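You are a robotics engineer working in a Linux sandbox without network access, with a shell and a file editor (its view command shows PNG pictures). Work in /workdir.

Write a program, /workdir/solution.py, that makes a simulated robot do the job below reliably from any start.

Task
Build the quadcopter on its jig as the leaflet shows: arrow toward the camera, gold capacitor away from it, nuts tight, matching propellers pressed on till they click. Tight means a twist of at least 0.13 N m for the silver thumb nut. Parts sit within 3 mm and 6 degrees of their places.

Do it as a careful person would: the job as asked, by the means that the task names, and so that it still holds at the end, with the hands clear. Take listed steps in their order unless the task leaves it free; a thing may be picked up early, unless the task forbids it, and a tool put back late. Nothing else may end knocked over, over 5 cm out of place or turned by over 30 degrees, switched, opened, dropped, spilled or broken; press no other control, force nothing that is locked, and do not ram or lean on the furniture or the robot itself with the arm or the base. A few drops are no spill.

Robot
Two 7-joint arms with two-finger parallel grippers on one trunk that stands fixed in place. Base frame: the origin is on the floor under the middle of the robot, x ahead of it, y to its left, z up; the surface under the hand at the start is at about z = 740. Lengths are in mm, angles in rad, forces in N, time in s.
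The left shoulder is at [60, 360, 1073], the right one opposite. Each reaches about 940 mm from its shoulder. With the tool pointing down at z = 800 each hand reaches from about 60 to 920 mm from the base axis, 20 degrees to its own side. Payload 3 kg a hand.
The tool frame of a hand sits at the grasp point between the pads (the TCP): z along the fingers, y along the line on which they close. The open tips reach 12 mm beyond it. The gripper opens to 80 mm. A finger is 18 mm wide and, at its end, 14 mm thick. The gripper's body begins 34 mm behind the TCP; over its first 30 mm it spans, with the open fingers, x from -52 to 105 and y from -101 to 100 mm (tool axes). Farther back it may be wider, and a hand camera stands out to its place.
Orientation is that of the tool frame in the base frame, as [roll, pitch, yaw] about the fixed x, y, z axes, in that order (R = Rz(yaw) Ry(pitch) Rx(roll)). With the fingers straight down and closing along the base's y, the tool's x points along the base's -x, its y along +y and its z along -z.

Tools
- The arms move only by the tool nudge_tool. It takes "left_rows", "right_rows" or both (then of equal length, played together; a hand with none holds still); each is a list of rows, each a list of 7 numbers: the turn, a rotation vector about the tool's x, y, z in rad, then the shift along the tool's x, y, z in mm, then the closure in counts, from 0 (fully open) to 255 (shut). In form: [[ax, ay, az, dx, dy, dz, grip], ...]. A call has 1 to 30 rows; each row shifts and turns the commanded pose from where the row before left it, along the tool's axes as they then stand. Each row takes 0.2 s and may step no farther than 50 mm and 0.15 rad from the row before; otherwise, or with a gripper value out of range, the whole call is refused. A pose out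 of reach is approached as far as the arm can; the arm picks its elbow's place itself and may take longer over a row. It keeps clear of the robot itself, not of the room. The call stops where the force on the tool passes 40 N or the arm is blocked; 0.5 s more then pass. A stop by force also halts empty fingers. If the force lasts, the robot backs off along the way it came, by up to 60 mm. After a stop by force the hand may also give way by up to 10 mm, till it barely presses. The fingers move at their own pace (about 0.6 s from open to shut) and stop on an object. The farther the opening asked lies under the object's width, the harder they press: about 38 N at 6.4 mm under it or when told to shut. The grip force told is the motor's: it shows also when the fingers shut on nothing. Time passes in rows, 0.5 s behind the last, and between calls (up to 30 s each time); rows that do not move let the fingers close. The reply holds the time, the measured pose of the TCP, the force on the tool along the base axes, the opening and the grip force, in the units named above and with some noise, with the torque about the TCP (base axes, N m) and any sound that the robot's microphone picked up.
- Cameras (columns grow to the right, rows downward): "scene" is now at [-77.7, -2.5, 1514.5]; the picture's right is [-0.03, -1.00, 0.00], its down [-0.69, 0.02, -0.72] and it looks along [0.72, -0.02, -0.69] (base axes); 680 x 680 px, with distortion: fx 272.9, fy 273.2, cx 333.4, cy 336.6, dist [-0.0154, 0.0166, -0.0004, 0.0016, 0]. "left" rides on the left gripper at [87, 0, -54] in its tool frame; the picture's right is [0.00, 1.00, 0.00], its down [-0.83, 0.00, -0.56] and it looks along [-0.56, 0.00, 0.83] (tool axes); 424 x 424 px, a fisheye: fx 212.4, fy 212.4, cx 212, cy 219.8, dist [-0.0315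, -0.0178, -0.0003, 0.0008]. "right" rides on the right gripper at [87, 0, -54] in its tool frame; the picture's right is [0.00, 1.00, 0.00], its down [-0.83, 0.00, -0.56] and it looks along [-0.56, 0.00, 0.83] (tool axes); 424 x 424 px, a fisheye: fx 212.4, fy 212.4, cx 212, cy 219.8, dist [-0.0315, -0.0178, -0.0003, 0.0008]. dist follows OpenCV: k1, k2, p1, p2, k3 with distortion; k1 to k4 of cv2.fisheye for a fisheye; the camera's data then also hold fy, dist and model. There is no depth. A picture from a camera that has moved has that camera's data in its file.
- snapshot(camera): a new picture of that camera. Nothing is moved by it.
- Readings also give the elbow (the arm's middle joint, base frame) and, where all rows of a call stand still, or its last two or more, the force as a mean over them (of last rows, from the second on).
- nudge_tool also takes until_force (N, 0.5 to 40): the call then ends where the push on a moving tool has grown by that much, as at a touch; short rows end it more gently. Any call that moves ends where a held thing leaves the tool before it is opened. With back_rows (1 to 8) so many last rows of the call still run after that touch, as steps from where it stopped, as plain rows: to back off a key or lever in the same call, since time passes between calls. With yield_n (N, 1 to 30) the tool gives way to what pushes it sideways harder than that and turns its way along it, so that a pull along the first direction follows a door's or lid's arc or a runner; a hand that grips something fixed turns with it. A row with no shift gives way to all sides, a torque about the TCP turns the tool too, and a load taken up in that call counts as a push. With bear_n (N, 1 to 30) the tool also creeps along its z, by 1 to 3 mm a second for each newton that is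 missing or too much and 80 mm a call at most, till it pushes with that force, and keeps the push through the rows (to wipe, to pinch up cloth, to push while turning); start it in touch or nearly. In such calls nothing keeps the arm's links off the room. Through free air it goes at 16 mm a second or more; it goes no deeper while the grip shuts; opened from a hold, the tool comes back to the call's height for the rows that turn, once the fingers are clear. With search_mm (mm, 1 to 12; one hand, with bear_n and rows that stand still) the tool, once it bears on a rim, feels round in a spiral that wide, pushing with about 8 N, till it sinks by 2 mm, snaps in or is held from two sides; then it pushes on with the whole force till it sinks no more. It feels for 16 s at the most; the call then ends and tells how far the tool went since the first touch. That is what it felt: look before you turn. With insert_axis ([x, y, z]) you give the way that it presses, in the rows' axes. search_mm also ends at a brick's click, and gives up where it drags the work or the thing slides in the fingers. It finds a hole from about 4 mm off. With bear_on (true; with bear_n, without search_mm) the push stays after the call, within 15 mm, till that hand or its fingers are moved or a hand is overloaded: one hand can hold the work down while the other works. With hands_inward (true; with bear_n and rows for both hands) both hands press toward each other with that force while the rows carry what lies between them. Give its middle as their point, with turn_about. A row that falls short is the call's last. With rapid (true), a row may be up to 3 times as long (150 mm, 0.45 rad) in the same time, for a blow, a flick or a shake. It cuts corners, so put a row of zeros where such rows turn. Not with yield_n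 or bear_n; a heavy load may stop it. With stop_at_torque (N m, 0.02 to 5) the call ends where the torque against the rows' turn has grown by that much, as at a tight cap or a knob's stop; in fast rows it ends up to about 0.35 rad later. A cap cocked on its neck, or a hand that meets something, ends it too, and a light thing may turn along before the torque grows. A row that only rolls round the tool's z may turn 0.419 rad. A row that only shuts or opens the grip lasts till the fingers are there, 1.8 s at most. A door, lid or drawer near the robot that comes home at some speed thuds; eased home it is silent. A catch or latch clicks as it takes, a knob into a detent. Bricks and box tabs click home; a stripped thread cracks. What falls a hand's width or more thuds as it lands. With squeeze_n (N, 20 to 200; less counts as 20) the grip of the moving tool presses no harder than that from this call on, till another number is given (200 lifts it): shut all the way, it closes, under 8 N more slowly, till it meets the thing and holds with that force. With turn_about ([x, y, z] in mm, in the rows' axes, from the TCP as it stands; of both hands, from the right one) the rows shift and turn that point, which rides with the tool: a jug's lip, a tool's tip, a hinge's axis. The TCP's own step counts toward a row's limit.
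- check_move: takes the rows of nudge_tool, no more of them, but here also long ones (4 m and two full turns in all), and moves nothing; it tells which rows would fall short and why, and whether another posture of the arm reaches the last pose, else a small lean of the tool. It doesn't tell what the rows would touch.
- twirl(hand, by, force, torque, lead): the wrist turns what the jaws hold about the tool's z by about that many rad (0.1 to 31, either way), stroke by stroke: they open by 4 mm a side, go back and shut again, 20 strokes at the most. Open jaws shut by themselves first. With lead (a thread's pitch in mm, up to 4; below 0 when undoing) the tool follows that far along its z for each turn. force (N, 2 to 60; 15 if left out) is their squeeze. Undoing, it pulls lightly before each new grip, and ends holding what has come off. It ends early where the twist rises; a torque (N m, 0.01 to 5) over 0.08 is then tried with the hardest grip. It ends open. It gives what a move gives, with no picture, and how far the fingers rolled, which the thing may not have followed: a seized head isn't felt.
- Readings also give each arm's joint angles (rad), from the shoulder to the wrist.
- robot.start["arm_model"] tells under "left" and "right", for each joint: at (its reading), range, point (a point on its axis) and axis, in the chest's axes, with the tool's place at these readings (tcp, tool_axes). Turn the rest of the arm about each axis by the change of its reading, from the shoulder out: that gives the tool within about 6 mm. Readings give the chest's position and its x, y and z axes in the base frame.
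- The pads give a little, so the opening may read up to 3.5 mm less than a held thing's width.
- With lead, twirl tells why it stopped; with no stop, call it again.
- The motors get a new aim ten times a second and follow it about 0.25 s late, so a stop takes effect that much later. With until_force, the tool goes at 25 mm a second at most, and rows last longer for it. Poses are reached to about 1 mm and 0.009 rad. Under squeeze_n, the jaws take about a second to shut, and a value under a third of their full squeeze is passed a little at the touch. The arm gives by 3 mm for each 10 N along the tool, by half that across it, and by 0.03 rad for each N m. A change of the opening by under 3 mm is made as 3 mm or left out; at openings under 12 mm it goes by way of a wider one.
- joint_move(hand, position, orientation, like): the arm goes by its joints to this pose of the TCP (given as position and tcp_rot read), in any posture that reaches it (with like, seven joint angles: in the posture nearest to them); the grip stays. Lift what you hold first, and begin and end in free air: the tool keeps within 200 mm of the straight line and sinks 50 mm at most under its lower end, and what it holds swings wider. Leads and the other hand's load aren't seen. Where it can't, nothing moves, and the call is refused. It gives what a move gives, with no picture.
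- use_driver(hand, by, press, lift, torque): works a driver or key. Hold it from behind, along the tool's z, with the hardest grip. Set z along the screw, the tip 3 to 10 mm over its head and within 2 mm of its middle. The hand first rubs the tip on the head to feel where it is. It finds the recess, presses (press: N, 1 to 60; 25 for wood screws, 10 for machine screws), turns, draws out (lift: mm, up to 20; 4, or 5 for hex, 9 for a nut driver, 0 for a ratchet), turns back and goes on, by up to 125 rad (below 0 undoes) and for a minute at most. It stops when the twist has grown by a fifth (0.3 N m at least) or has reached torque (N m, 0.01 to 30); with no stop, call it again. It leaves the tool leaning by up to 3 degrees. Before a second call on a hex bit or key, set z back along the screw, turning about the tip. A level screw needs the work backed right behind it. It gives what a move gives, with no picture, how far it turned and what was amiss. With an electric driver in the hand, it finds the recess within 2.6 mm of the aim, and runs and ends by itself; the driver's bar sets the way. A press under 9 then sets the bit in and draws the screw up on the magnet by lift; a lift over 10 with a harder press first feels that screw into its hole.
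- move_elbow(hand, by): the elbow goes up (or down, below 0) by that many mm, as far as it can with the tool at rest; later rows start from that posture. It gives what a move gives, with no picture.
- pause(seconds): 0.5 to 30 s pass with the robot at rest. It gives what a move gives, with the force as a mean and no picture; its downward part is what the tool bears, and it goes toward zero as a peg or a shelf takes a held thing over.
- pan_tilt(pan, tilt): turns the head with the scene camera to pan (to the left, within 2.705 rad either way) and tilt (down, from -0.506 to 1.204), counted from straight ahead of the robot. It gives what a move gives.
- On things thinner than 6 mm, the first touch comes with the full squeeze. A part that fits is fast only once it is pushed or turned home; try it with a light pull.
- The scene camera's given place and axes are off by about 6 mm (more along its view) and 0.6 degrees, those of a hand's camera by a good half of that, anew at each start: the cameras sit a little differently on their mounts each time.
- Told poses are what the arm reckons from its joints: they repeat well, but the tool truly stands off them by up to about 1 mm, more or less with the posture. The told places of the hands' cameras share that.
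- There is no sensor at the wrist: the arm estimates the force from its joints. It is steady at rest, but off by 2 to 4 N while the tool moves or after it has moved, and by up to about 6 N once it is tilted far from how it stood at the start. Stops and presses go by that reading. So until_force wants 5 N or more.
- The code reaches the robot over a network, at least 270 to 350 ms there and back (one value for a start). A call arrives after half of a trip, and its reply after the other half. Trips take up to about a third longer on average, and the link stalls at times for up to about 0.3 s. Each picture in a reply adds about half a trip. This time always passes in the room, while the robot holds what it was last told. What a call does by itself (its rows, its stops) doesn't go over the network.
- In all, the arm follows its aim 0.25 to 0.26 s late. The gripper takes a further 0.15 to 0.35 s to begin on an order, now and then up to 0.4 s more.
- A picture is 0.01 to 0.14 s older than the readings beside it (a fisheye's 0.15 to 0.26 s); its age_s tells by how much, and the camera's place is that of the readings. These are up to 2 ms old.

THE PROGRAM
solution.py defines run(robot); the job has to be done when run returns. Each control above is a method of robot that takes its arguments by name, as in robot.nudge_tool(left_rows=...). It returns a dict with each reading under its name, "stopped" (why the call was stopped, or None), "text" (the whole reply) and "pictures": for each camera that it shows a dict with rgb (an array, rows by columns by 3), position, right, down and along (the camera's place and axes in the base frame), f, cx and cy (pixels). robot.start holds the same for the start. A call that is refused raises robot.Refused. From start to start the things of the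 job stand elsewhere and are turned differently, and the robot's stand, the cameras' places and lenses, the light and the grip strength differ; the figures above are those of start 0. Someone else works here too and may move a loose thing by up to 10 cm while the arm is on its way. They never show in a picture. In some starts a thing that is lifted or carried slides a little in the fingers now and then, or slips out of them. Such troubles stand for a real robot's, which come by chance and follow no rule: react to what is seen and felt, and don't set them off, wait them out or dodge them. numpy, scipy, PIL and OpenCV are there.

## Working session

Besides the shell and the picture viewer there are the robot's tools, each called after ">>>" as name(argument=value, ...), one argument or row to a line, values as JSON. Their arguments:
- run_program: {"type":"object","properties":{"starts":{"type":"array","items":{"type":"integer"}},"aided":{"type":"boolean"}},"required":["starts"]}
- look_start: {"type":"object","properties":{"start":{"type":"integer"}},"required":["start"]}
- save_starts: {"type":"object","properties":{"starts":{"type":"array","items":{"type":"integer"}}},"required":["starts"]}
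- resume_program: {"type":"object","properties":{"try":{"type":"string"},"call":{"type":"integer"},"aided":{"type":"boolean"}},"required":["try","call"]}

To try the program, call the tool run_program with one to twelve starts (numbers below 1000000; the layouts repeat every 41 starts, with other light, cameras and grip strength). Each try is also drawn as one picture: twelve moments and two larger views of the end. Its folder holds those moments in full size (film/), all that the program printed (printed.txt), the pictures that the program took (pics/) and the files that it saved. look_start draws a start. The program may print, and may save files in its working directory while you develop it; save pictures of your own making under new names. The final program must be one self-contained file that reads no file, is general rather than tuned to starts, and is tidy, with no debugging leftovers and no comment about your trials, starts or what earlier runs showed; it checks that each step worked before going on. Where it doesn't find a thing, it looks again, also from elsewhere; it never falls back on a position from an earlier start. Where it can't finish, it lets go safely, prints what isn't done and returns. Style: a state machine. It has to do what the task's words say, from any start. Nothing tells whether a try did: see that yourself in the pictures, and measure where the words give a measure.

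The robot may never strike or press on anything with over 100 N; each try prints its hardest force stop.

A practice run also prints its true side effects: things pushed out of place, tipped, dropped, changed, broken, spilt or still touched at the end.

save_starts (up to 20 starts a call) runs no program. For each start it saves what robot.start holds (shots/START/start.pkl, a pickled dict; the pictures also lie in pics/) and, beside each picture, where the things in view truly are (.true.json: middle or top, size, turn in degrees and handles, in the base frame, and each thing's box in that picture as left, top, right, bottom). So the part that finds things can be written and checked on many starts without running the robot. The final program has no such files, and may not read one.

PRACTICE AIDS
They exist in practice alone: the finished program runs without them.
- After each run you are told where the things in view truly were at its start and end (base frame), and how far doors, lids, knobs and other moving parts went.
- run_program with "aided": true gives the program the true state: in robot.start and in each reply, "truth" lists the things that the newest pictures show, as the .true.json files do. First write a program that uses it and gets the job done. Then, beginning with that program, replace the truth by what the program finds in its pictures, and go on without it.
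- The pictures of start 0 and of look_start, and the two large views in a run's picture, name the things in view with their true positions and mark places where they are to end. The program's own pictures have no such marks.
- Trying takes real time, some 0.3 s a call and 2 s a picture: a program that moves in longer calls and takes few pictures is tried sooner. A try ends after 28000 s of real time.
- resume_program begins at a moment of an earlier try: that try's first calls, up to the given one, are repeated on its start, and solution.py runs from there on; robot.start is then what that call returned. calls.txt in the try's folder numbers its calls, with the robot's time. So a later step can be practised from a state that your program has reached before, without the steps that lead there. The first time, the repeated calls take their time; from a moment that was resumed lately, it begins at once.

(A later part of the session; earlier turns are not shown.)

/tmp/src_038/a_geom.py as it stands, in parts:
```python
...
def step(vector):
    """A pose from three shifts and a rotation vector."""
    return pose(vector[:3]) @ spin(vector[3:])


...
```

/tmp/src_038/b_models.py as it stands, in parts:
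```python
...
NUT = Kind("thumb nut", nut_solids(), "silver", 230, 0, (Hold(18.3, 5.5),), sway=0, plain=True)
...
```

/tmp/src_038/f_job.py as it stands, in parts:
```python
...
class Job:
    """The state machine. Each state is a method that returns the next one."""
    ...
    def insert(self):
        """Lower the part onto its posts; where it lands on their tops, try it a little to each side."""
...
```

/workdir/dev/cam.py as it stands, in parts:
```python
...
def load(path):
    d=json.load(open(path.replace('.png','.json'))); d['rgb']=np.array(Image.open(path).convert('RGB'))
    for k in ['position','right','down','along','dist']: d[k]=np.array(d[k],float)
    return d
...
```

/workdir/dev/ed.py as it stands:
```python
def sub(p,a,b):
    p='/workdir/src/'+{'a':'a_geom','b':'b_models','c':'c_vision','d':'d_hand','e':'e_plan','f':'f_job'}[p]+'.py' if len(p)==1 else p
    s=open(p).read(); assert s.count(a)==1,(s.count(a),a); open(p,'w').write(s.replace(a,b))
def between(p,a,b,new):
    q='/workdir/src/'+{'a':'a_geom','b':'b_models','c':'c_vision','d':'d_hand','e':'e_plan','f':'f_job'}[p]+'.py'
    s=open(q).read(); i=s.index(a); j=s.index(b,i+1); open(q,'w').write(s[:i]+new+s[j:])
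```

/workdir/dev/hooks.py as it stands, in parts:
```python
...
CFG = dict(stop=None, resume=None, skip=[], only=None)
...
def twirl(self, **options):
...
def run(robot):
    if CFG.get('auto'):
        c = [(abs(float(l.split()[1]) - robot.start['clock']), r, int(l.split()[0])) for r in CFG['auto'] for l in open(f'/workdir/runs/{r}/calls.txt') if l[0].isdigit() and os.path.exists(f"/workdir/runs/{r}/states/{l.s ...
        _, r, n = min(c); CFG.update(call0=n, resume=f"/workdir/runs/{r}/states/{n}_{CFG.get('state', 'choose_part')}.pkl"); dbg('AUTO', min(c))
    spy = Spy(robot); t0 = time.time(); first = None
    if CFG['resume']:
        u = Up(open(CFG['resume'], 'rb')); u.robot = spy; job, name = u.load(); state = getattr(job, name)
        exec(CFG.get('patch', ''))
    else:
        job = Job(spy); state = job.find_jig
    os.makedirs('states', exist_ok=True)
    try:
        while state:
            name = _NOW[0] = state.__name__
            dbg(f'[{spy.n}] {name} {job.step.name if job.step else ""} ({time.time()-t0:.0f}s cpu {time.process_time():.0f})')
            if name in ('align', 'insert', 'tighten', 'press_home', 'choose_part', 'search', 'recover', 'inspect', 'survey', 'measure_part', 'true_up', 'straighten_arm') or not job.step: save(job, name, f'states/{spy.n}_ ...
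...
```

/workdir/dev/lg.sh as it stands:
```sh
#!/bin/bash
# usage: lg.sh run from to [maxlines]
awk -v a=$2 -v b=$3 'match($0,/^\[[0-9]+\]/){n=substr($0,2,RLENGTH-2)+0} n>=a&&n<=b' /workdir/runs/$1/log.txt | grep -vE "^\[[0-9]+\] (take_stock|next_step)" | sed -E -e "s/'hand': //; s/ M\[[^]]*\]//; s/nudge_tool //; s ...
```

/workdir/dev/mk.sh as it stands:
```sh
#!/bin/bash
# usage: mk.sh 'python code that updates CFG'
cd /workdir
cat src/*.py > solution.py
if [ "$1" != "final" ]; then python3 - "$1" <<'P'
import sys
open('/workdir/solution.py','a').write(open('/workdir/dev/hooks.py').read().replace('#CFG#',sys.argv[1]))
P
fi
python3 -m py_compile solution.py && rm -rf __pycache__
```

```bash
cd /workdir && grep -h "twirl" runs/*/log.txt | grep -oE "'force': [0-9]+, 'torque': [0-9.]+" | sort | uniq -c; for r in runs/*/; do f=$r/log.txt; [ -f $f ] || continue; n=$(grep -c "twirl" $f); t=$(grep -c "\] tighten" $f); [ $t -gt 0 ] && echo "$(basename $r) tighten $t twirls $n grip $(grep -oE "g17\.[0-9]/[0-9.]+" $f | head -1) tq $(grep twirl $f | grep -oE "'torque': [0-9.]+" | cut -d' ' -f2| sort -u | tr '\n' ' ')"; done
```

```text
    129 'force': 15, 'torque': 0.2
    669 'force': 30, 'torque': 0.2
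    167 'force': 60, 'torque': 0.35
011_start1 tighten 4 twirls 12 grip  tq 0.2 
011_start5 tighten 4 twirls 12 grip  tq 0.2 
012_start0 tighten 4 twirls 0 grip  tq 
012_start3 tighten 4 twirls 0 grip  tq 
012_start4 tighten 4 twirls 0 grip  tq 
012_start6 tighten 4 twirls 0 grip  tq 
012_start8 tighten 4 twirls 0 grip  tq 
017_start44 tighten 5 twirls 14 grip  tq 0.2 
017_start46 tighten 4 twirls 12 grip  tq 0.2 
017_start56 tighten 4 twirls 12 grip  tq 0.2 
017_start61 tighten 4 twirls 12 grip  tq 0.2 
017_start71 tighten 4 twirls 12 grip  tq 0.2 
017_start73 tighten 4 twirls 12 grip  tq 0.2 
017_start76 tighten 6 twirls 19 grip  tq 0.2 
017_start78 tighten 4 twirls 12 grip  tq 0.2 
020_start53 tighten 8 twirls 32 grip g17.9/34.0 tq 0.2 0.35 
020_start54 tighten 8 twirls 49 grip g17.9/40.9 tq 0.2 0.35 
020_start62 tighten 8 twirls 32 grip g17.6/35.5 tq 0.2 0.35 
020_start73 tighten 8 twirls 32 grip g17.7/36.8 tq 0.2 0.35 
024_start53 tighten 4 twirls 25 grip g17.9/34.6 tq 0.2 0.35 
025_start53 tighten 7 twirls 32 grip g17.8/34.0 tq 0.2 0.35 
026_start53 tighten 2 twirls 8 grip  tq 0.2 0.35 
027_start57 tighten 8 twirls 37 grip g17.6/43.6 tq 0.2 0.35 
027_start62 tighten 9 twirls 40 grip g17.8/35.5 tq 0.2 0.35 
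027_start65 tighten 6 twirls 28 grip g17.6/33.1 tq 0.2 0.35 
027_start72 tighten 9 twirls 41 grip g17.8/37.1 tq 0.2 0.35 
027_start75 tighten 5 twirls 24 grip  tq 0.2 0.35 
027_start79 tighten 9 twirls 42 grip g17.8/39.9 tq 0.2 0.35 
027_start80 tighten 5 twirls 24 grip g17.8/33.6 tq 0.2 0.35 
027_start82 tighten 6 twirls 30 grip g17.8/44.2 tq 0.2 0.35 
028_start62 tighten 6 twirls 28 grip g17.8/35.2 tq 0.2 0.35 
028_start83 tighten 6 twirls 28 grip g17.7/37.2 tq 0.2 0.35 
028_start85 tighten 3 twirls 15 grip g17.8/35.0 tq 0.2 0.35 
028_start86 tighten 7 twirls 32 grip g17.8/31.1 tq 0.2 0.35 
028_start87 tighten 5 twirls 24 grip g17.8/36.3 tq 0.2 0.35 
028_start88 tighten 6 twirls 43 grip g17.7/36.2 tq 0.2 0.35 
030_start85 tighten 1 twirls 0 grip  tq 
035_start87 tighten 1 twirls 0 grip g17.6/36.0 tq 
038_start14 tighten 4 twirls 20 grip g17.9/35.2 tq 0.2 0.35 
038_start17 tighten 5 twirls 26 grip g17.9/44.5 tq 0.2 0.35 
038_start18 tighten 4 twirls 30 grip g17.6/39.2 tq 0.2 0.35 
038_start19 tighten 4 twirls 20 grip g17.7/35.7 tq 0.2 0.35 
038_start22 tighten 4 twirls 20 grip g17.8/30.6 tq 0.2 0.35 
038_start23 tighten 7 twirls 85 grip g17.9/41.8 tq 0.2 0.35 
038_start25 tighten 5 twirls 24 grip g17.8/34.0 tq 0.2 0.35 
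038_start26 tighten 4 twirls 20 grip g17.7/37.4 tq 0.2 0.35 
```

```bash
cd /workdir && cat > dev/tw.sh <<'E'
#!/bin/bash
grep -E "twirl|\] tighten|\] slacken|PRINT|joint_move|NUT" /workdir/runs/$1/log.txt | sed -E "s/'hand': //; s/, 'lead': -?0.8//; s/ \([0-9]+s cpu.*//; s/'fingers rolled'/r/; s/'stopped': //; s/ F\[[^]]*\]//; s/the twist at the wrist rose to the torque asked for/STOP/; s/'force'/f/; s/'torque'/tq/; s/'strokes'/n/; s/ t[0-9.]+ twirl//" | cut -c1-190
E
chmod +x dev/tw.sh; dev/tw.sh 028_start88 | head -75
```

```text
   PRINT near left motor arm: the part slipped out of the fingers
   PRINT far right sleeve: the part slipped out of the fingers
   PRINT far right sleeve: the part doesn't seem to sit on its seat
   PRINT far right sleeve: the part doesn't seem to sit on its seat
   PRINT far right sleeve: there is no way to take the part where it lies
   PRINT near left sleeve: there is no way to take the part where it lies
[632] tighten far left nut
   #634 {'left', 'by': 31, f: 30, tq: 0.2} -> p[782.3, 30.4, 825.0] M[-0.04, -0.08, 0.0] g28.8/0.0 {r: '19.722', n: '7'}
   NUT [(814.0, -161.0)] (19.722, False) [(812.0, 146.0)]
   #636 {'left', 'by': 31, f: 30, tq: 0.2} -> p[782.1, 30.8, 822.7] M[-0.06, 0.0, 0.04] g28.8/0.0 {r: '15.533', n: '6'}
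   NUT  (15.533, False) [(810.0, -26.0)]
   #638 {'left', 'by': 31, f: 30, tq: 0.2} -> p[782.2, 30.6, 822.8] M[0.06, -0.15, 0.09] g28.8/0.1 {'STOP', r: '2.356', n: '3'}
   NUT  (2.356, True) [(809.0, 168.0)]
   #640 {'left', 'by': 5, f: 30, tq: 0.2} -> p[782.1, 30.3, 822.9] M[0.14, 0.05, 0.19] g28.8/0.1 {'STOP', r: '0.035', n: '2'}
   NUT  (0.035, True) [(809.0, 166.0)]
   #642 {'left', 'by': 1.2, f: 60, tq: 0.35} -> p[782.0, 31.0, 823.1] M[0.08, -0.18, -0.07] g28.8/0.1 {r: '1.204', n: '2'}
   NUT  (1.204, False) [(809.0, 156.0)]
[681] tighten far right nut
   #683 {'right', 'by': 31, f: 30, tq: 0.2} -> p[781.9, -32.6, 821.4] M[0.22, 0.12, 0.16] g28.8/0.0 {r: '17.104', n: '6'}
   NUT [] (17.104, False) []
   #685 {'right', 'by': 31, f: 30, tq: 0.2} -> p[781.9, -32.7, 819.5] M[0.11, 0.02, 0.09] g28.8/0.0 {r: '15.708', n: '6'}
   NUT  (15.708, False) []
   #687 {'right', 'by': 31, f: 30, tq: 0.2} -> p[782.0, -31.9, 818.0] M[0.27, 0.07, 0.09] g28.8/0.0 {'STOP', r: '5.009', n: '4'}
   NUT  (5.009, True) []
   #689 {'right', 'by': 5, f: 30, tq: 0.2} -> p[782.0, -31.9, 818.1] M[-0.08, 0.19, -0.03] g28.8/0.0 {'STOP', r: '0.035', n: '2'}
   NUT  (0.035, True) []
   #691 {'right', 'by': 1.2, f: 60, tq: 0.35} -> p[782.0, -32.9, 818.2] M[0.13, 0.11, 0.07] g28.8/0.1 {r: '1.204', n: '2'}
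   NUT  (1.204, False) []
[722] tighten near right nut
   #724 {'right', 'by': 31, f: 30, tq: 0.2} -> p[718.2, -31.7, 820.3] M[0.07, 0.24, 0.07] g29.1/0.2 {r: '17.802', n: '7'}
   NUT [] (17.802, False) []
   #726 {'right', 'by': 31, f: 30, tq: 0.2} -> p[717.7, -31.3, 817.8] M[0.14, 0.18, 0.16] g29.1/0.1 {r: '15.708', n: '6'}
   NUT  (15.708, False) []
   #728 {'right', 'by': 31, f: 30, tq: 0.2} -> p[717.1, -31.2, 817.0] M[0.32, 0.18, 0.15] g28.8/0.0 {'STOP', r: '5.009', n: '4'}
   NUT  (5.009, True) []
   #730 {'right', 'by': 5, f: 30, tq: 0.2} -> p[717.3, -31.1, 817.1] M[0.38, -0.13, -0.01] g28.8/0.0 {'STOP', r: '0.506', n: '2'}
   NUT  (0.506, True) []
   #732 {'right', 'by': 1.2, f: 60, tq: 0.35} -> p[717.4, -31.3, 817.1] M[0.03, 0.12, 0.09] g28.8/0.0 {r: '1.204', n: '2'}
   NUT  (1.204, False) []
[767] tighten near left nut
   #769 {'left', 'by': 31, f: 30, tq: 0.2} -> p[717.6, 30.2, 825.2] M[0.17, -0.16, 0.18] g29.1/0.0 {r: '19.373', n: '7'}
   NUT [] (19.373, False) []
   #771 {'left', 'by': 31, f: 30, tq: 0.2} -> p[717.4, 30.7, 825.5] M[0.02, -0.02, 0.16] g29.4/0.0 {r: '15.708', n: '6'}
   NUT  (15.708, False) []
   #773 {'left', 'by': 31, f: 30, tq: 0.2} -> p[718.7, 30.2, 825.7] M[0.15, -0.18, 0.15] g28.5/0.2 {'STOP', r: '3.211', n: '4'}
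   NUT  (3.211, True) []
   #775 {'left', 'by': 5, f: 30, tq: 0.2} -> p[718.9, 31.1, 826.9] M[-0.04, -0.2, 0.2] g28.5/0.1 {'STOP', r: '4.381', n: '5'}
   NUT  (4.381, True) []
   #777 {'left', 'by': 5, f: 30, tq: 0.2} -> p[719.2, 31.1, 826.9] M[-0.04, -0.2, 0.12] g28.5/0.0 {'STOP', r: '1.047', n: '2'}
   NUT  (1.047, True) []
   #779 {'left', 'by': 5, f: 30, tq: 0.2} -> p[719.2, 31.0, 826.8] M[0.01, -0.08, 0.2] g28.5/0.1 {'STOP', r: '1.03', n: '2'}
   NUT  (1.03, True) []
   #781 {'left', 'by': 5, f: 30, tq: 0.2} -> p[718.7, 31.3, 827.3] M[0.05, -0.08, 0.04] g28.5/0.0 {'STOP', r: '1.484', n: '3'}
   NUT  (1.484, True) []
   #783 {'left', 'by': 5, f: 30, tq: 0.2} -> p[718.8, 31.5, 827.4] M[-0.03, 0.02, 0.22] g28.5/0.0 {'STOP', r: '0.035', n: '2'}
   NUT  (0.035, True) []
   #785 {'left', 'by': 1.2, f: 60, tq: 0.35} -> p[718.8, 31.3, 827.6] M[-0.04, -0.02, 0.21] g28.5/0.0 {r: '1.204', n: '2'}
   NUT  (1.204, False) []
[807] slacken near right nut
   #809 {'right', 'by': -1.5, f: 60} -> p[717.6, -31.7, 818.5] M[0.24, 0.1, 0.19] g28.8/0.0 {r: '-1.501', n: '3'}
   NUT [] (-1.501, False) []
[894] tighten near right nut
   #896 {'right', 'by': 31, f: 30, tq: 0.2} -> p[717.0, -31.4, 818.0] M[0.13, 0.01, 0.02] g28.8/0.1 {'STOP', r: '2.635', n: '4'}
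   NUT [] (2.635, True) []
   #898 {'right', 'by': 5, f: 30, tq: 0.2} -> p[717.4, -31.7, 817.8] M[0.2, -0.24, -0.08] g29.1/0.0 {r: '4.992', n: '7'}
   NUT  (4.992, False) []
   #900 {'right', 'by': 31, f: 30, tq: 0.2} -> p[717.4, -31.8, 818.0] M[0.28, 0.24, 0.19] g28.8/0.2 {'STOP', r: '0.209', n: '2'}
   NUT  (0.209, True) []
   #902 {'right', 'by': 5, f: 30, tq: 0.2} -> p[717.1, -31.8, 817.8] M[0.23, 0.32, 0.07] g28.8/0.0 {'STOP', r: '3.56', n: '4'}
   NUT  (3.56, True) []
   #904 {'right', 'by': 5, f: 30, tq: 0.2} -> p[717.0, -31.3, 817.7] M[0.22, 0.2, 0.08] g28.8/0.0 {'STOP', r: '4.538', n: '5'}
   NUT  (4.538, True) []
   #906 {'right', 'by': 5, f: 30, tq: 0.2} -> p[717.0, -31.5, 817.6] M[0.27, 0.07, 0.23] g29.1/0.1 {'STOP', r: '1.117', n: '3'}
   NUT  (1.117, True) []
   #908 {'right', 'by': 5, f: 30, tq: 0.2} -> p[717.1, -31.7, 817.3] M[0.37, -0.21, 0.02] g28.8/0.0 {'STOP', r: '3.037', n: '4'}
```

```bash
cd /workdir && dev/tw.sh 038_start23 | tail -52 | cut -c1-170 | head -40; ls runs/038_start23/states | grep tighten; cat > dev/exp_tw.py <<'E'
def tighten(self):
    hand = self.hand
    for i in range(4):
        rolled, stop = hand.twirl(by=31, force=30, torque=0.15, lead=0.8)
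        if stop: break
    for rep in range(4):
        for tq in (0.13, 0.15, 0.17, 0.2):
            hand.twirl(by=1.5, force=60, torque=tq)
    self.step.fast, self.step.play = True, 2.5
    return self.let_go
Job.tighten = tighten
E
dev/mk.sh "CFG.update(auto=['038_start23'], state='tighten', patch=\"exec(open('/workdir/dev/exp_tw.py').read(), globals())\", stop=\"name=='true_up'\")"; python3 - <<'P'
import sys; sys.path.insert(0,'/workdir/dev')
from ed import *
sub('/workdir/dev/hooks.py',"job, name = u.load(); state = getattr(job, name)\n        exec(CFG.get('patch', ''))","job, name = u.load()\n        exec(CFG.get('patch', '')); state = getattr(job, name)")
P
dev/mk.sh "CFG.update(auto=['038_start23'], state='tighten', patch=\"exec(open('/workdir/dev/exp_tw.py').read(), globals())\", stop=\"name=='true_up'\")"
```

```text
   #544 {'left', 'by': 31, f: 30, tq: 0.2} -> p[718.7, 32.4, 821.2] M[-0.09, 0.08, 0.28] g29.0/0.1 {'STOP', r: '5.812', n: '4'}
   #545 {'left', 'by': 5, f: 30, tq: 0.2} -> p[719.1, 32.6, 821.2] M[0.12, -0.03, 0.32] g29.2/0.0 {r: '4.992', n: '6'}
   #546 {'left', 'by': 31, f: 30, tq: 0.2} -> p[719.1, 32.5, 821.3] M[-0.06, 0.05, 0.29] g29.0/0.1 {'STOP', r: '0.297', n: '2'}
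   #547 {'left', 'by': 5, f: 30, tq: 0.2} -> p[719.4, 32.1, 821.9] M[0.03, 0.09, 0.23] g29.0/0.0 {'STOP', r: '3.403', n: '7'}
   #548 {'left', 'by': 5, f: 30, tq: 0.2} -> p[718.8, 32.7, 822.4] M[-0.05, 0.14, 0.13] g29.2/0.0 {r: '4.992', n: '5'}
   #549 {'left', 'by': 31, f: 30, tq: 0.2} -> p[719.1, 33.4, 822.5] M[0.03, 0.19, 0.39] g29.0/0.1 {'STOP', r: '3.944', n: '7'}
   #550 {'left', 'by': 5, f: 30, tq: 0.2} -> p[720.1, 32.1, 822.5] M[0.09, 0.13, 0.18] g29.0/0.0 {r: '4.992', n: '5'}
   #551 {'left', 'by': 31, f: 30, tq: 0.2} -> p[719.5, 32.6, 824.2] M[-0.02, 0.02, 0.22] g28.8/0.1 {r: '10.996', n: '8'}
   PRINT near left nut: the nut doesn't get tight
[567] tighten near left nut
   #568 {'left', 'by': 31, f: 30, tq: 0.2} -> p[719.1, 32.6, 819.8] M[-0.02, 0.14, 0.27] g29.0/0.0 {'STOP', r: '8.412', n: '7'}
   #569 {'left', 'by': 5, f: 30, tq: 0.2} -> p[719.6, 32.8, 820.4] M[0.16, 0.01, 0.43] g29.2/0.1 {r: '4.992', n: '4'}
   #570 {'left', 'by': 31, f: 30, tq: 0.2} -> p[719.1, 32.7, 821.6] M[-0.12, 0.21, 0.31] g29.0/0.0 {r: '5.637', n: '9', 'q': '[-0.267, 1.389, 1.241, 1.283, -1.279, 1.306,
   #571 {'left', 'by': 31, f: 30, tq: 0.2} -> p[719.3, 32.8, 820.8] M[0.03, -0.01, 0.2] g29.0/0.1 {r: '4.451', n: '7'}
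   #572 {'left', 'by': 31, f: 30, tq: 0.2} -> p[719.1, 32.2, 821.1] M[0.05, 0.32, 0.33] g29.0/0.0 {'STOP', r: '3.613', n: '7'}
   #573 {'left', 'by': 5, f: 30, tq: 0.2} -> p[719.6, 32.9, 821.2] M[0.03, 0.27, 0.24] g29.2/0.1 {r: '4.992', n: '5'}
   #574 {'left', 'by': 31, f: 30, tq: 0.2} -> p[719.5, 32.5, 821.2] M[0.07, 0.03, 0.3] g29.0/0.1 {'STOP', r: '0.663', n: '2'}
   #575 {'left', 'by': 5, f: 30, tq: 0.2} -> p[719.1, 32.5, 822.3] M[0.0, -0.06, 0.31] g29.2/0.1 {r: '4.992', n: '3'}
   #576 {'left', 'by': 31, f: 30, tq: 0.2} -> p[719.2, 32.7, 820.8] M[0.13, 0.24, 0.29] g29.0/0.0 {r: '10.647', n: '7'}
   #577 {'left', 'by': 31, f: 30, tq: 0.2} -> p[719.3, 32.8, 821.3] M[-0.07, -0.01, 0.26] g29.0/0.0 {r: '10.297', n: '8'}
   #578 {'left', 'by': 31, f: 30, tq: 0.2} -> p[719.7, 31.9, 821.8] M[-0.06, 0.2, 0.36] g29.0/0.0 {'STOP', r: '2.094', n: '6'}
   #579 {'left', 'by': 5, f: 30, tq: 0.2} -> p[719.4, 32.6, 822.4] M[0.1, 0.25, 0.33] g29.0/0.0 {'STOP', r: '3.508', n: '4'}
   #580 {'left', 'by': 5, f: 30, tq: 0.2} -> p[719.4, 32.4, 822.5] M[0.02, 0.1, 0.33] g29.0/0.0 {'STOP', r: '3.91', n: '6'}
   PRINT near left nut: the nut doesn't get tight
[595] tighten near left nut
   #596 {'left', 'by': 31, f: 30, tq: 0.2} -> p[719.1, 31.9, 819.4] M[0.0, 0.2, 0.22] g29.0/0.1 {'STOP', r: '4.119', n: '7'}
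   #597 {'left', 'by': 5, f: 30, tq: 0.2} -> p[719.9, 32.0, 819.9] M[0.07, 0.1, 0.31] g29.0/0.0 {r: '4.992', n: '7'}
   #598 {'left', 'by': 31, f: 30, tq: 0.2} -> p[719.3, 33.1, 821.1] M[-0.03, 0.17, 0.41] g29.0/0.1 {r: '12.915', n: '9'}
   #599 {'left', 'by': 31, f: 30, tq: 0.2} -> p[719.1, 32.8, 822.3] M[0.0, 0.01, 0.31] g29.2/0.0 {r: '3.037', n: '10', 'q': '[-0.262, 1.393, 1.25, 1.281, -1.304, 1.321, -
   #600 {'left', 'by': 31, f: 30, tq: 0.2} -> p[718.9, 32.8, 822.3] M[0.05, 0.0, 0.25] g18.2/27.6 {'the arm has no room for the strokes', r: '0.035', n: '5', 'q': '[-0.26
   #601 {'left', 'by': 31, f: 30, tq: 0.2} -> p[718.7, 32.8, 822.3] M[0.03, 0.19, 0.36] g18.2/26.6 {'the arm has no room for the strokes', r: '0.035', n: '5', 'q': '[-0.2
   #602 {'left', 'by': 31, f: 30, tq: 0.2} -> p[718.5, 32.5, 822.2] M[-0.02, 0.18, 0.29] g18.2/27.6 {'the arm has no room for the strokes', r: '0.035', n: '5', 'q': '[-0.
   #603 {'left', 'by': 31, f: 30, tq: 0.2} -> p[718.5, 32.4, 822.2] M[0.04, -0.03, 0.26] g18.2/27.9 {'the arm has no room for the strokes', r: '0.035', n: '5', 'q': '[-0.
   #604 {'left', 'by': 31, f: 30, tq: 0.2} -> p[718.5, 32.3, 822.2] M[-0.01, 0.14, 0.29] g18.2/28.2 {'the arm has no room for the strokes', r: '0.035', n: '5', 'q': '[-0.
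   #605 {'left', 'by': 31, f: 30, tq: 0.2} -> p[718.5, 32.3, 822.1] M[0.04, -0.02, 0.24] g18.2/28.1 {'the arm has no room for the strokes', r: '0.035', n: '5', 'q': '[-0.
   #606 {'left', 'by': 31, f: 30, tq: 0.2} -> p[718.5, 32.4, 822.0] M[-0.01, 0.18, 0.29] g17.9/27.8 {'the arm has no room for the strokes', r: '0.035', n: '5', 'q': '[-0.
   #607 {'left', 'by': 31, f: 30, tq: 0.2} -> p[718.4, 32.4, 822.0] M[-0.01, 0.17, 0.26] g17.9/27.9 {'the arm has no room for the strokes', r: '0.035', n: '5', 'q': '[-0.
   #608 {'left', 'by': 31, f: 30, tq: 0.2} -> p[718.4, 32.5, 822.0] M[0.05, -0.05, 0.22] g17.9/28.8 {'the arm has no room for the strokes', r: '0.035', n: '5', 'q': '[-0.
   #609 {'left', 'by': 31, f: 30, tq: 0.2} -> p[718.4, 32.5, 822.0] M[0.04, -0.03, 0.23] g17.9/27.5 {'the arm has no room for the strokes', r: '0.035', n: '5', 'q': '[-0.
   #610 {'left', 'by': 31, f: 30, tq: 0.2} -> p[718.4, 32.4, 822.0] M[0.06, 0.01, 0.3] g17.9/27.4 {'the arm has no room for the strokes', r: '0.035', n: '5', 'q': '[-0.29
344_tighten.pkl
383_tighten.pkl
463_tighten.pkl
487_tighten.pkl
541_tighten.pkl
567_tighten.pkl
595_tighten.pkl
```

>>> resume_program(
  try="038_start23",
  call=463,
  aided=true,
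)

```text
start 23: the program ran to its end; ended at 2276 s after 116 calls; force stops 0; side effects: none; picture: runs/039_start23/film.png
truly, at the start (base frame, mm): orange motor arm middle [638.0, 373.0, 778.0], turned 3.0 degrees; green motor arm middle [642.0, 314.0, 778.0], turned 3.0 degrees; orange motor arm middle [649.0, 194.0, 778.0], turned 3.0 degrees; green motor arm middle [645.0, 254.0, 778.0], turned 3.0 degrees; speed controller middle [769.0, -280.0, 763.0], turned -90.0 degrees; flight controller middle [855.0, -279.0, 763.0], turned -90.0 degrees; top plate middle [815.0, -405.0, 765.0], turned -90.0 degrees; red sleeve middle [685.0, -265.0, 763.0], turned -90.0 degrees; red sleeve middle [685.0, -325.0, 763.0], turned -90.0 degrees; red sleeve middle [685.0, -385.0, 763.0], turned -90.0 degrees; red sleeve middle [685.0, -445.0, 763.0], turned -90.0 degrees; small orange propeller middle [879.0, 331.0, 750.0], turned 6.0 degrees; small green propeller middle [818.0, 401.0, 750.0], turned 10.0 degrees; small orange propeller middle [816.0, 262.0, 750.0], turned -4.0 degrees; small green propeller middle [801.0, 209.0, 750.0], turned -8.0 degrees; silver thumb nut middle [620.0, -265.0, 755.0], turned -180.0 degrees
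truly, at the end (base frame, mm): orange motor arm middle [698.0, 54.0, 780.0], turned 133.0 degrees; green motor arm middle [695.0, -53.0, 780.0], turned -136.0 degrees; orange motor arm middle [803.0, -54.0, 780.0], turned -44.0 degrees; green motor arm middle [803.0, 53.0, 780.0], turned 46.0 degrees; speed controller middle [754.0, 0.0, 774.0], turned -91.0 degrees; flight controller middle [750.0, 0.0, 783.0], turned -91.0 degrees; top plate middle [750.0, 0.0, 806.0], turned -91.0 degrees; red sleeve middle [782.0, -33.0, 784.0], turned -102.0 degrees; red sleeve middle [717.0, -32.0, 784.0], turned -79.0 degrees; red sleeve middle [719.0, 32.0, 784.0], turned -94.0 degrees; small orange propeller middle [879.0, 331.0, 750.0], turned 6.0 degrees; small green propeller middle [818.0, 401.0, 750.0], turned 10.0 degrees; small orange propeller middle [816.0, 262.0, 750.0], turned -4.0 degrees; small green propeller middle [801.0, 209.0, 750.0], turned -8.0 degrees; silver thumb nut middle [783.0, 31.0, 809.0], turned 164.0 degrees; silver thumb nut middle [781.0, -33.0, 809.0], turned 149.0 degrees
```

```bash
cd /workdir; dev/tw.sh 039_start23 | grep -v "NUT  (.*\[\]$" | sed -E "s/ -> p/ /; s/ g[0-9.\/]+//"
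```

```text
[463] tighten near right nut
   #465 {'right', 'by': 31, f: 30, tq: 0.15} [717.6, -32.7, 820.6] M[0.01, -0.21, 0.03] {r: '17.802', n: '7'}
   NUT [] (17.802, False) []
   #467 {'right', 'by': 31, f: 30, tq: 0.15} [717.6, -32.2, 818.6] M[-0.1, -0.25, 0.08] {r: '15.708', n: '6'}
   #469 {'right', 'by': 31, f: 30, tq: 0.15} [717.5, -31.5, 817.7] M[0.16, -0.21, 0.1] {'STOP', r: '4.084', n: '4'}
   #471 {'right', 'by': 1.5, f: 60, tq: 0.13} [717.4, -31.3, 817.8] M[0.08, -0.11, 0.11] {'STOP', r: '0.017', n: '2'}
   #473 {'right', 'by': 1.5, f: 60, tq: 0.15} [717.9, -30.6, 817.7] M[-0.06, -0.28, 0.09] {'STOP', r: '0.035', n: '2'}
   #475 {'right', 'by': 1.5, f: 60, tq: 0.17} [717.9, -30.4, 817.8] M[0.0, -0.15, 0.08] {'STOP', r: '0.035', n: '2'}
   #477 {'right', 'by': 1.5, f: 60, tq: 0.2} [718.0, -29.6, 817.9] M[0.09, -0.14, 0.12] {'STOP', r: '0.035', n: '2'}
   #479 {'right', 'by': 1.5, f: 60, tq: 0.13} [718.2, -29.7, 818.1] M[0.14, -0.21, 0.17] {'STOP', r: '0.035', n: '2'}
   #481 {'right', 'by': 1.5, f: 60, tq: 0.15} [718.5, -29.8, 818.2] M[0.18, -0.34, 0.11] {'STOP', r: '0.035', n: '2'}
   #483 {'right', 'by': 1.5, f: 60, tq: 0.17} [718.4, -30.0, 818.1] M[0.06, -0.35, 0.15] {'STOP', r: '0.035', n: '2'}
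   #485 {'right', 'by': 1.5, f: 60, tq: 0.2} [718.3, -29.8, 818.1] M[-0.04, -0.21, 0.21] {'STOP', r: '0.017', n: '2'}
   #487 {'right', 'by': 1.5, f: 60, tq: 0.13} [718.3, -29.9, 818.1] M[0.0, -0.34, 0.18] {'STOP', r: '0.0', n: '2'}
   #489 {'right', 'by': 1.5, f: 60, tq: 0.15} [718.4, -30.0, 818.0] M[0.02, -0.23, 0.18] {'STOP', r: '0.0', n: '2'}
   #491 {'right', 'by': 1.5, f: 60, tq: 0.17} [718.3, -29.9, 817.9] M[0.02, -0.19, 0.22] {'STOP', r: '0.017', n: '2'}
   #493 {'right', 'by': 1.5, f: 60, tq: 0.2} [718.2, -29.9, 817.8] M[0.03, -0.08, 0.09] {'STOP', r: '0.017', n: '2'}
   #495 {'right', 'by': 1.5, f: 60, tq: 0.13} [718.3, -29.9, 817.7] M[0.06, -0.3, 0.1] {'STOP', r: '0.0', n: '2'}
   #497 {'right', 'by': 1.5, f: 60, tq: 0.15} [718.3, -30.0, 817.7] M[0.13, -0.37, 0.14] {'STOP', r: '0.0', n: '2'}
   #499 {'right', 'by': 1.5, f: 60, tq: 0.17} [718.3, -30.1, 817.7] M[0.22, -0.4, 0.09] {'STOP', r: '0.017', n: '2'}
   #501 {'right', 'by': 1.5, f: 60, tq: 0.2} [718.2, -29.9, 817.6] M[0.01, -0.35, 0.11] {'STOP', r: '0.035', n: '2'}
[537] tighten near left nut
   #539 {'left', 'by': 31, f: 30, tq: 0.15} [718.4, 31.7, 820.4] M[-0.06, 0.22, 0.37] {r: '19.373', n: '7'}
   NUT [] (19.373, False) []
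   #541 {'left', 'by': 31, f: 30, tq: 0.15} [718.3, 31.7, 819.8] M[-0.03, 0.16, 0.27] {r: '15.708', n: '6'}
   #543 {'left', 'by': 31, f: 30, tq: 0.15} [718.5, 31.5, 819.2] M[-0.09, 0.24, 0.23] {'STOP', r: '2.356', n: '3'}
   #545 {'left', 'by': 1.5, f: 60, tq: 0.13} [718.2, 31.5, 819.1] M[0.05, 0.43, 0.16] {'STOP', r: '0.017', n: '2'}
   #547 {'left', 'by': 1.5, f: 60, tq: 0.15} [718.5, 32.1, 819.0] M[-0.03, 0.26, 0.24] {'STOP', r: '0.035', n: '2'}
   #549 {'left', 'by': 1.5, f: 60, tq: 0.17} [718.5, 32.0, 819.0] M[-0.39, 0.4, 0.19] {'STOP', r: '0.035', n: '2'}
   #551 {'left', 'by': 1.5, f: 60, tq: 0.2} [718.6, 32.3, 819.0] M[-0.23, 0.29, 0.11] {'STOP', r: '0.035', n: '2'}
   #553 {'left', 'by': 1.5, f: 60, tq: 0.13} [718.9, 32.5, 819.0] M[0.04, 0.18, 0.16] {'STOP', r: '0.035', n: '2'}
   #555 {'left', 'by': 1.5, f: 60, tq: 0.15} [718.8, 32.5, 819.1] M[-0.13, 0.28, 0.27] {'STOP', r: '0.035', n: '2'}
   #557 {'left', 'by': 1.5, f: 60, tq: 0.17} [718.7, 32.9, 819.1] M[-0.06, 0.3, 0.1] {'STOP', r: '0.017', n: '2'}
   #559 {'left', 'by': 1.5, f: 60, tq: 0.2} [718.6, 32.9, 819.1] M[-0.01, 0.23, 0.13] {'STOP', r: '0.017', n: '2'}
   #561 {'left', 'by': 1.5, f: 60, tq: 0.13} [718.6, 33.0, 819.2] M[-0.04, 0.06, 0.07] {'STOP', r: '0.0', n: '2'}
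   #563 {'left', 'by': 1.5, f: 60, tq: 0.15} [718.4, 32.8, 819.2] M[-0.07, 0.21, 0.25] {'STOP', r: '0.0', n: '2'}
   #565 {'left', 'by': 1.5, f: 60, tq: 0.17} [718.5, 32.7, 819.0] M[0.06, -0.01, 0.17] {'STOP', r: '0.035', n: '2'}
   #567 {'left', 'by': 1.5, f: 60, tq: 0.2} [718.5, 32.6, 819.0] M[0.08, 0.18, 0.23] {'STOP', r: '0.0', n: '2'}
   #569 {'left', 'by': 1.5, f: 60, tq: 0.13} [718.5, 32.7, 819.0] M[-0.15, 0.17, 0.2] {'STOP', r: '0.0', n: '2'}
   #571 {'left', 'by': 1.5, f: 60, tq: 0.15} [718.7, 32.9, 819.0] M[-0.11, 0.23, 0.21] {'STOP', r: '0.035', n: '2'}
   #573 {'left', 'by': 1.5, f: 60, tq: 0.17} [718.8, 32.9, 819.1] M[0.02, 0.0, 0.4] {'STOP', r: '0.017', n: '2'}
   #575 {'left', 'by': 1.5, f: 60, tq: 0.2} [718.8, 32.9, 819.1] M[-0.21, 0.19, 0.1] {'STOP', r: '0.035', n: '2'}
```

```bash
cd /workdir && for r in 14 17 19 22 25 26; do echo == $r; grep -E "OFFSETS|PUSH" runs/038_start$r/log.txt | cut -c1-120; done; W=200 dev/lg.sh 038_start17 0 9999 9999 | grep -B12 -A3 "has slid" | grep -v "uf" | cut -c1-170
```

```text
== 14
   OFFSETS frame [-0.72  1.91 -1.03 -1.83] jig [-3.27 -0.12 -2.5  -3.81] slack False round 0
   OFFSETS frame [-0.38  2.04 -1.   -1.42] jig [-3.13 -0.1  -2.65 -3.66] slack False round 1
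   PUSH [664.7   90.26] -1.88
   OFFSETS frame [-0.68  1.99 -1.07 -1.58] jig [-1.33  1.62 -0.57 -1.36] slack False round 1
== 17
   OFFSETS frame [ 2.56  1.62 -0.15 -0.04] jig [ 0.62 -1.33 -2.89 -1.76] slack False round 0
   OFFSETS frame [ 2.85  1.77 -0.13  0.29] jig [3.3  1.85 0.04 0.83] slack True round 1
   PUSH [835.67  90.53] 2.85
   OFFSETS frame [ 1.42  1.64 -0.29 -0.26] jig [ 0.15 -0.73 -2.56 -1.43] slack True round 1
   PUSH [837.89  88.3 ] 1.42
   OFFSETS frame [-0.3   1.7  -0.35 -0.41] jig [-1.57 -0.58 -2.81 -1.87] slack True round 1
   OFFSETS frame [ 0.12  1.84 -0.2  -0.81] jig [-1.77 -0.74 -2.76 -2.67] slack False round 1
   OFFSETS frame [-0.08  1.75 -0.56 -0.27] jig [-1.62 -0.64 -3.05 -1.9 ] slack False round 2
   PUSH [662.4   89.92] -1.85
   OFFSETS frame [-0.22  1.83 -0.18 -0.24] jig [-0.15  0.53 -1.09  0.23] slack False round 2
== 19
   OFFSETS frame [ 1.8   1.5   0.84 -1.69] jig [-0.05 -0.8  -1.95 -4.01] slack False round 0
   OFFSETS frame [ 2.11  1.72  1.05 -1.56] jig [-0.17 -0.78 -1.71 -4.08] slack False round 1
   PUSH [664.62  91.1 ] -2.13
   OFFSETS frame [ 0.9   1.04  0.36 -2.1 ] jig [ 2.33  1.71  0.87 -0.84] slack False round 1
== 22
   OFFSETS frame [-1.69  1.33 -0.41  0.86] jig [-2.86 -0.07 -2.4  -0.9 ] slack False round 0
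   OFFSETS frame [-0.85  2.15 -0.04  1.23] jig [-2.91 -0.18 -2.4  -0.85] slack False round 1
   PUSH [662.9   89.38] -1.55
   OFFSETS frame [-0.96  1.7  -0.29  1.3 ] jig [-0.83  1.19 -0.5   1.74] slack False round 1
== 25
   OFFSETS frame [-2.88  1.3  -0.97  0.95] jig [-5.28 -1.2  -2.47 -0.44] slack False round 0
   OFFSETS frame [-2.57  1.38 -0.93  1.17] jig [-3.58  0.43 -0.31  1.72] slack True round 1
   PUSH [839.84  85.27] -2.57
   OFFSETS frame [-1.69  1.88 -0.74  1.18] jig [-0.76  2.89  1.56  3.4 ] slack True round 1
   PUSH [838.01  87.43] -1.69
   OFFSETS frame [-0.37  1.5  -0.92  1.07] jig [0.79 2.71 1.44 3.38] slack True round 1
   OFFSETS frame [-0.3   1.6  -1.14  1.24] jig [-2.82 -0.88 -2.53 -0.21] slack False round 1
   OFFSETS frame [-0.84  1.2  -1.25  0.91] jig [-2.74 -0.71 -2.47 -0.29] slack False round 2
   PUSH [661.84  88.83] -1.51
   OFFSETS frame [-0.23  1.29 -1.04  1.11] jig [-0.87  0.4  -0.32  2.08] slack False round 2
== 26
   OFFSETS frame [-0.49  1.43 -1.68 -1.05] jig [-2.11 -0.19 -4.14 -3.5 ] slack False round 0
   OFFSETS frame [-0.23  1.83 -1.43 -0.92] jig [-2.22 -0.28 -4.07 -3.43] slack False round 1
   PUSH [663.46  90.58] -2.18
   OFFSETS frame [-1.18  1.01 -1.85 -1.29] jig [ 0.1   1.82 -1.64 -0.61] slack False round 1
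[699] measure_part near right propeller
 refine ['green propeller'] [707, 709] d [ 0.71 -0.06 -0.34 0. 0. 0.21] at [844.19 230.68 738.94 -6.16] tilt 0 agreed 0.96
[709] grasp near right propeller
 held [ 0.16 0.05 -0.09 0.19 -0.1 -0.23] gap 16.0
[717] carry near right propeller
[721] align near right propeller
 refine ['green propeller'] [727] d [-0.01 -0.07 -0.01 -0.02 0.02 0.43] at [660.06 -88.72 799.25 45.02] tilt 0 agreed 0.15
 refine ['green propeller'] [727] d [ 0.2 -0.04 0.24 -0.03 -1.1 0.26] at [660.19 -88.55 799.5 44.85] tilt 1 agreed 0.12
 refine ['green propeller'] [727] d [ 0.2 0.08 2.25 0.01 -0.46 0.2 ] at [660.11 -88.46 798.51 44.79] tilt 0 agreed 0.15
 refine ['green propeller'] [727] d [ 0.2 -0.12 -2.26 -0.03 -0.5 -0.11] at [660.24 -88.6 791. 44.48] tilt 0 agreed 0.13
 PRINT near right propeller: the part has slid in the fingers
 part vs seat [-127.13 -125.67 13.12 -0. 0.17 88.81] held [ 0.16 0.05 -0.09 0.19 -0.1 -0.23]
[727] set_aside near right propeller
[727] set_down near right propeller
```

```bash
cd /workdir; wc -l src/*.py; cat src/d_hand.py
```

```text
  169 src/a_geom.py
  303 src/b_models.py
  423 src/c_vision.py
  153 src/d_hand.py
  213 src/e_plan.py
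  559 src/f_job.py
 1820 total
# ---------------------------------------------------------------- moving

ARM_LENGTH, WRIST_BACK, WRIST_OUT = 719.0, 207.0, 88.0
TWIST_RANGE = np.radians([-203, 105])
PLAY = np.array([0.55] * 3 + [0.005] * 3)       # how far the tool may rest from its commanded pose
SHUT, OPEN = 0.0, 80.0


def tool_pose(position, heading, lean=0.0):
    """Fingers down and the camera looking along heading; lean swings the finger tips that way."""
    return flat(*position, heading) @ spin((0, np.pi - lean, 0))


def looking_at(target, heading, lean, distance):
    """The tool's pose from which its camera has the target in view, clear of the fingers."""
    sight = np.array([-np.sin(0.42), 0, np.cos(0.42)])
    return tool_pose(target, heading, lean) @ pose(-distance * sight - MOUNT[:3, 3])


def backed(tool, distance):
    return tool @ pose((0, 0, -distance))


def heading_of(tool):
    return float(np.arctan2(-tool[0, 1], tool[1, 1]))


class Dropped(Exception):
    """The part has slipped out of the fingers."""


class Hand:
    """One arm with its gripper and camera."""

    def __init__(self, robot, side):
        self.robot, self.side = robot, side
        self.sign = 1 if side == "left" else -1
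        self.shoulder = np.add(robot.start["chest position"], robot.start["arm_model"][side]["point"][0])
        self.home = list(robot.start[f"{side}_joint angles"])
        self.mount = MOUNT
        self.opening = OPEN
        self.load = 0           # the width of what it holds
        self.heard = ""
        self.aim = np.eye(4)
        self._read(robot.start)
        self.aim = self.tool

    def _read(self, reply):
        turn = Rotation.from_euler("xyz", reply[f"{self.side}_tcp_rot"]).as_matrix()
        self.tool = pose(reply[f"{self.side}_position"], turn)
        self.gap, self.joints = reply[f"{self.side}_finger_gap"], reply[f"{self.side}_joint angles"]
        self.force = np.array(reply[f"{self.side}_force"])
        self.heard += reply.get("heard") or ""
        self.aim = self.tool @ step(np.clip(step_of(inv(self.tool) @ self.aim), -PLAY, PLAY))
        return reply

    def _shoulder_from(self, tools):
        return np.einsum("...ji,...j->i...", tools[..., :3, :3], self.shoulder - tools[..., :3, 3])

    def twist(self, tools):
        """The last joint's angle with the tool at these poses."""
        x, y, _ = self._shoulder_from(tools)
        middle = TWIST_RANGE.mean()
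        return wrap(np.arctan2(self.sign * y, x) - middle) + middle

    def spare_reach(self, tools):
        """How many mm the arm could still stretch at these poses (below 0: it doesn't get there)."""
        x, y, z = self._shoulder_from(tools)
        allowed = (np.abs(self.twist(tools) - TWIST_RANGE.mean()) < np.ptp(TWIST_RANGE) / 2)
        allowed &= self.sign * tools[..., 1, 3] > -280
        return np.where(allowed, ARM_LENGTH - np.hypot(np.hypot(x, y) - WRIST_OUT, z + WRIST_BACK), -1)

    def _parts(self, tool):
        """A pose as position, heading and tilt, with the heading counted the way the wrist can turn."""
        x, y, _ = tool[:3, 3] - self.shoulder
        about = np.arctan2(y, x) + self.sign * self.twist(tool)
        heading = about + wrap(heading_of(tool) - about)
        return np.concatenate([tool[:3, 3], [heading], step_of(inv(tool_pose((0, 0, 0), heading)) @ tool)[3:]])

    def _play(self, poses, **options):
        """Send the rows that lead through these poses; tells whether nothing held the tool up."""
        grip = round(255 * (1 - self.opening / OPEN))
        for first in range(0, len(poses), 30):
            chain = [self.aim] + poses[first:first + 30]
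            rows = [[*map(float, np.roll(step_of(inv(a) @ b), 3)), grip] for a, b in zip(chain, chain[1:])]
            self.aim = chain[-1]
            reply = self._read(self.robot.nudge_tool(**{f"{self.side}_rows": rows}, **options))
            if self.load and (self.gap < self.load - 6 or "left the tool" in (reply["stopped"] or "")):
                raise Dropped
            if reply["stopped"] or self.off(chain[-1]) > 10:
                return False
        return True

    def move(self, *goals, pace=40.0, **options):
        """Go straight from goal to goal, at most pace mm a row."""
        poses, start = [], self._parts(self.aim)
        for goal in goals:
            end = self._parts(goal)
            turn = abs(end[3] - start[3]) + length(end[4:] - start[4:])
            rows = int(max(length(end[:3] - start[:3]) / pace, turn / 0.125)) + 1
            poses += [tool_pose(part[:3], part[3]) @ spin(part[4:]) for part in np.linspace(start, end, rows + 1)[1:]]
            start = end
        return self._play(poses, **options)

    def stay(self, rows=1, **options):
        return self._play([self.aim] * rows, **options)

    def off(self, goal):
        """How far the tool is from a pose, in units of its play."""
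        return np.abs(step_of(inv(self.tool) @ goal) / PLAY).max()

    def settle(self, goal):
        """Take up what is left of the way to the goal; tells whether the tool is there."""
        for _ in range(3):
            if self.off(goal) < 1.15:
                break
            self.move(goal)
        return self.off(goal) < 8

    def travel(self, goal, height, pace=40.0):
        """Go up to that height, across on the robot's side of the work, and down to the goal."""
        def over(tool, radius=np.inf):
            out = tool[:2, 3] - self.shoulder[:2]
            spot = self.shoulder[:2] + out * min(1, radius / length(out))
            return pose((*spot, max(height, tool[2, 3])), tool[:3, :3])

        way = [over(self.aim), over(goal), goal]
        if abs(self._parts(goal)[3] - self._parts(self.aim)[3]) > 0.3 or length((goal - self.aim)[:2, 3]) > 120:
            way[1:1] = [over(self.aim, 730), over(goal, 730)]
        return self.move(*way, pace=pace) and self.settle(goal)

    def unwind(self):
        """Put the elbow back over the shoulder if it has wandered far; the tool has to be well clear of everything."""
        if abs(self.joints[2]) > 1:
            turn = Rotation.from_matrix(self.tool[:3, :3]).as_euler("xyz")
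            with suppress(self.robot.Refused):
                self._read(self.robot.joint_move(hand=self.side, position=self.tool[:3, 3].tolist(),
                                                 orientation=turn.tolist(), like=self.home))

    def set_fingers(self, opening):
        self.opening, self.load = opening, 0
        return self.stay(2)

    def twirl(self, **options):
        """Tells how far the fingers rolled, and whether they met the torque asked for."""
        reply = self._read(self.robot.twirl(hand=self.side, **options))
        self.opening, self.load = self.gap, 0
        return reply["fingers rolled"], "torque asked" in (reply["stopped"] or "")

    def look(self):
        return View(self.robot.snapshot(camera=self.side)["pictures"][self.side], self.gap, self.mount)
```

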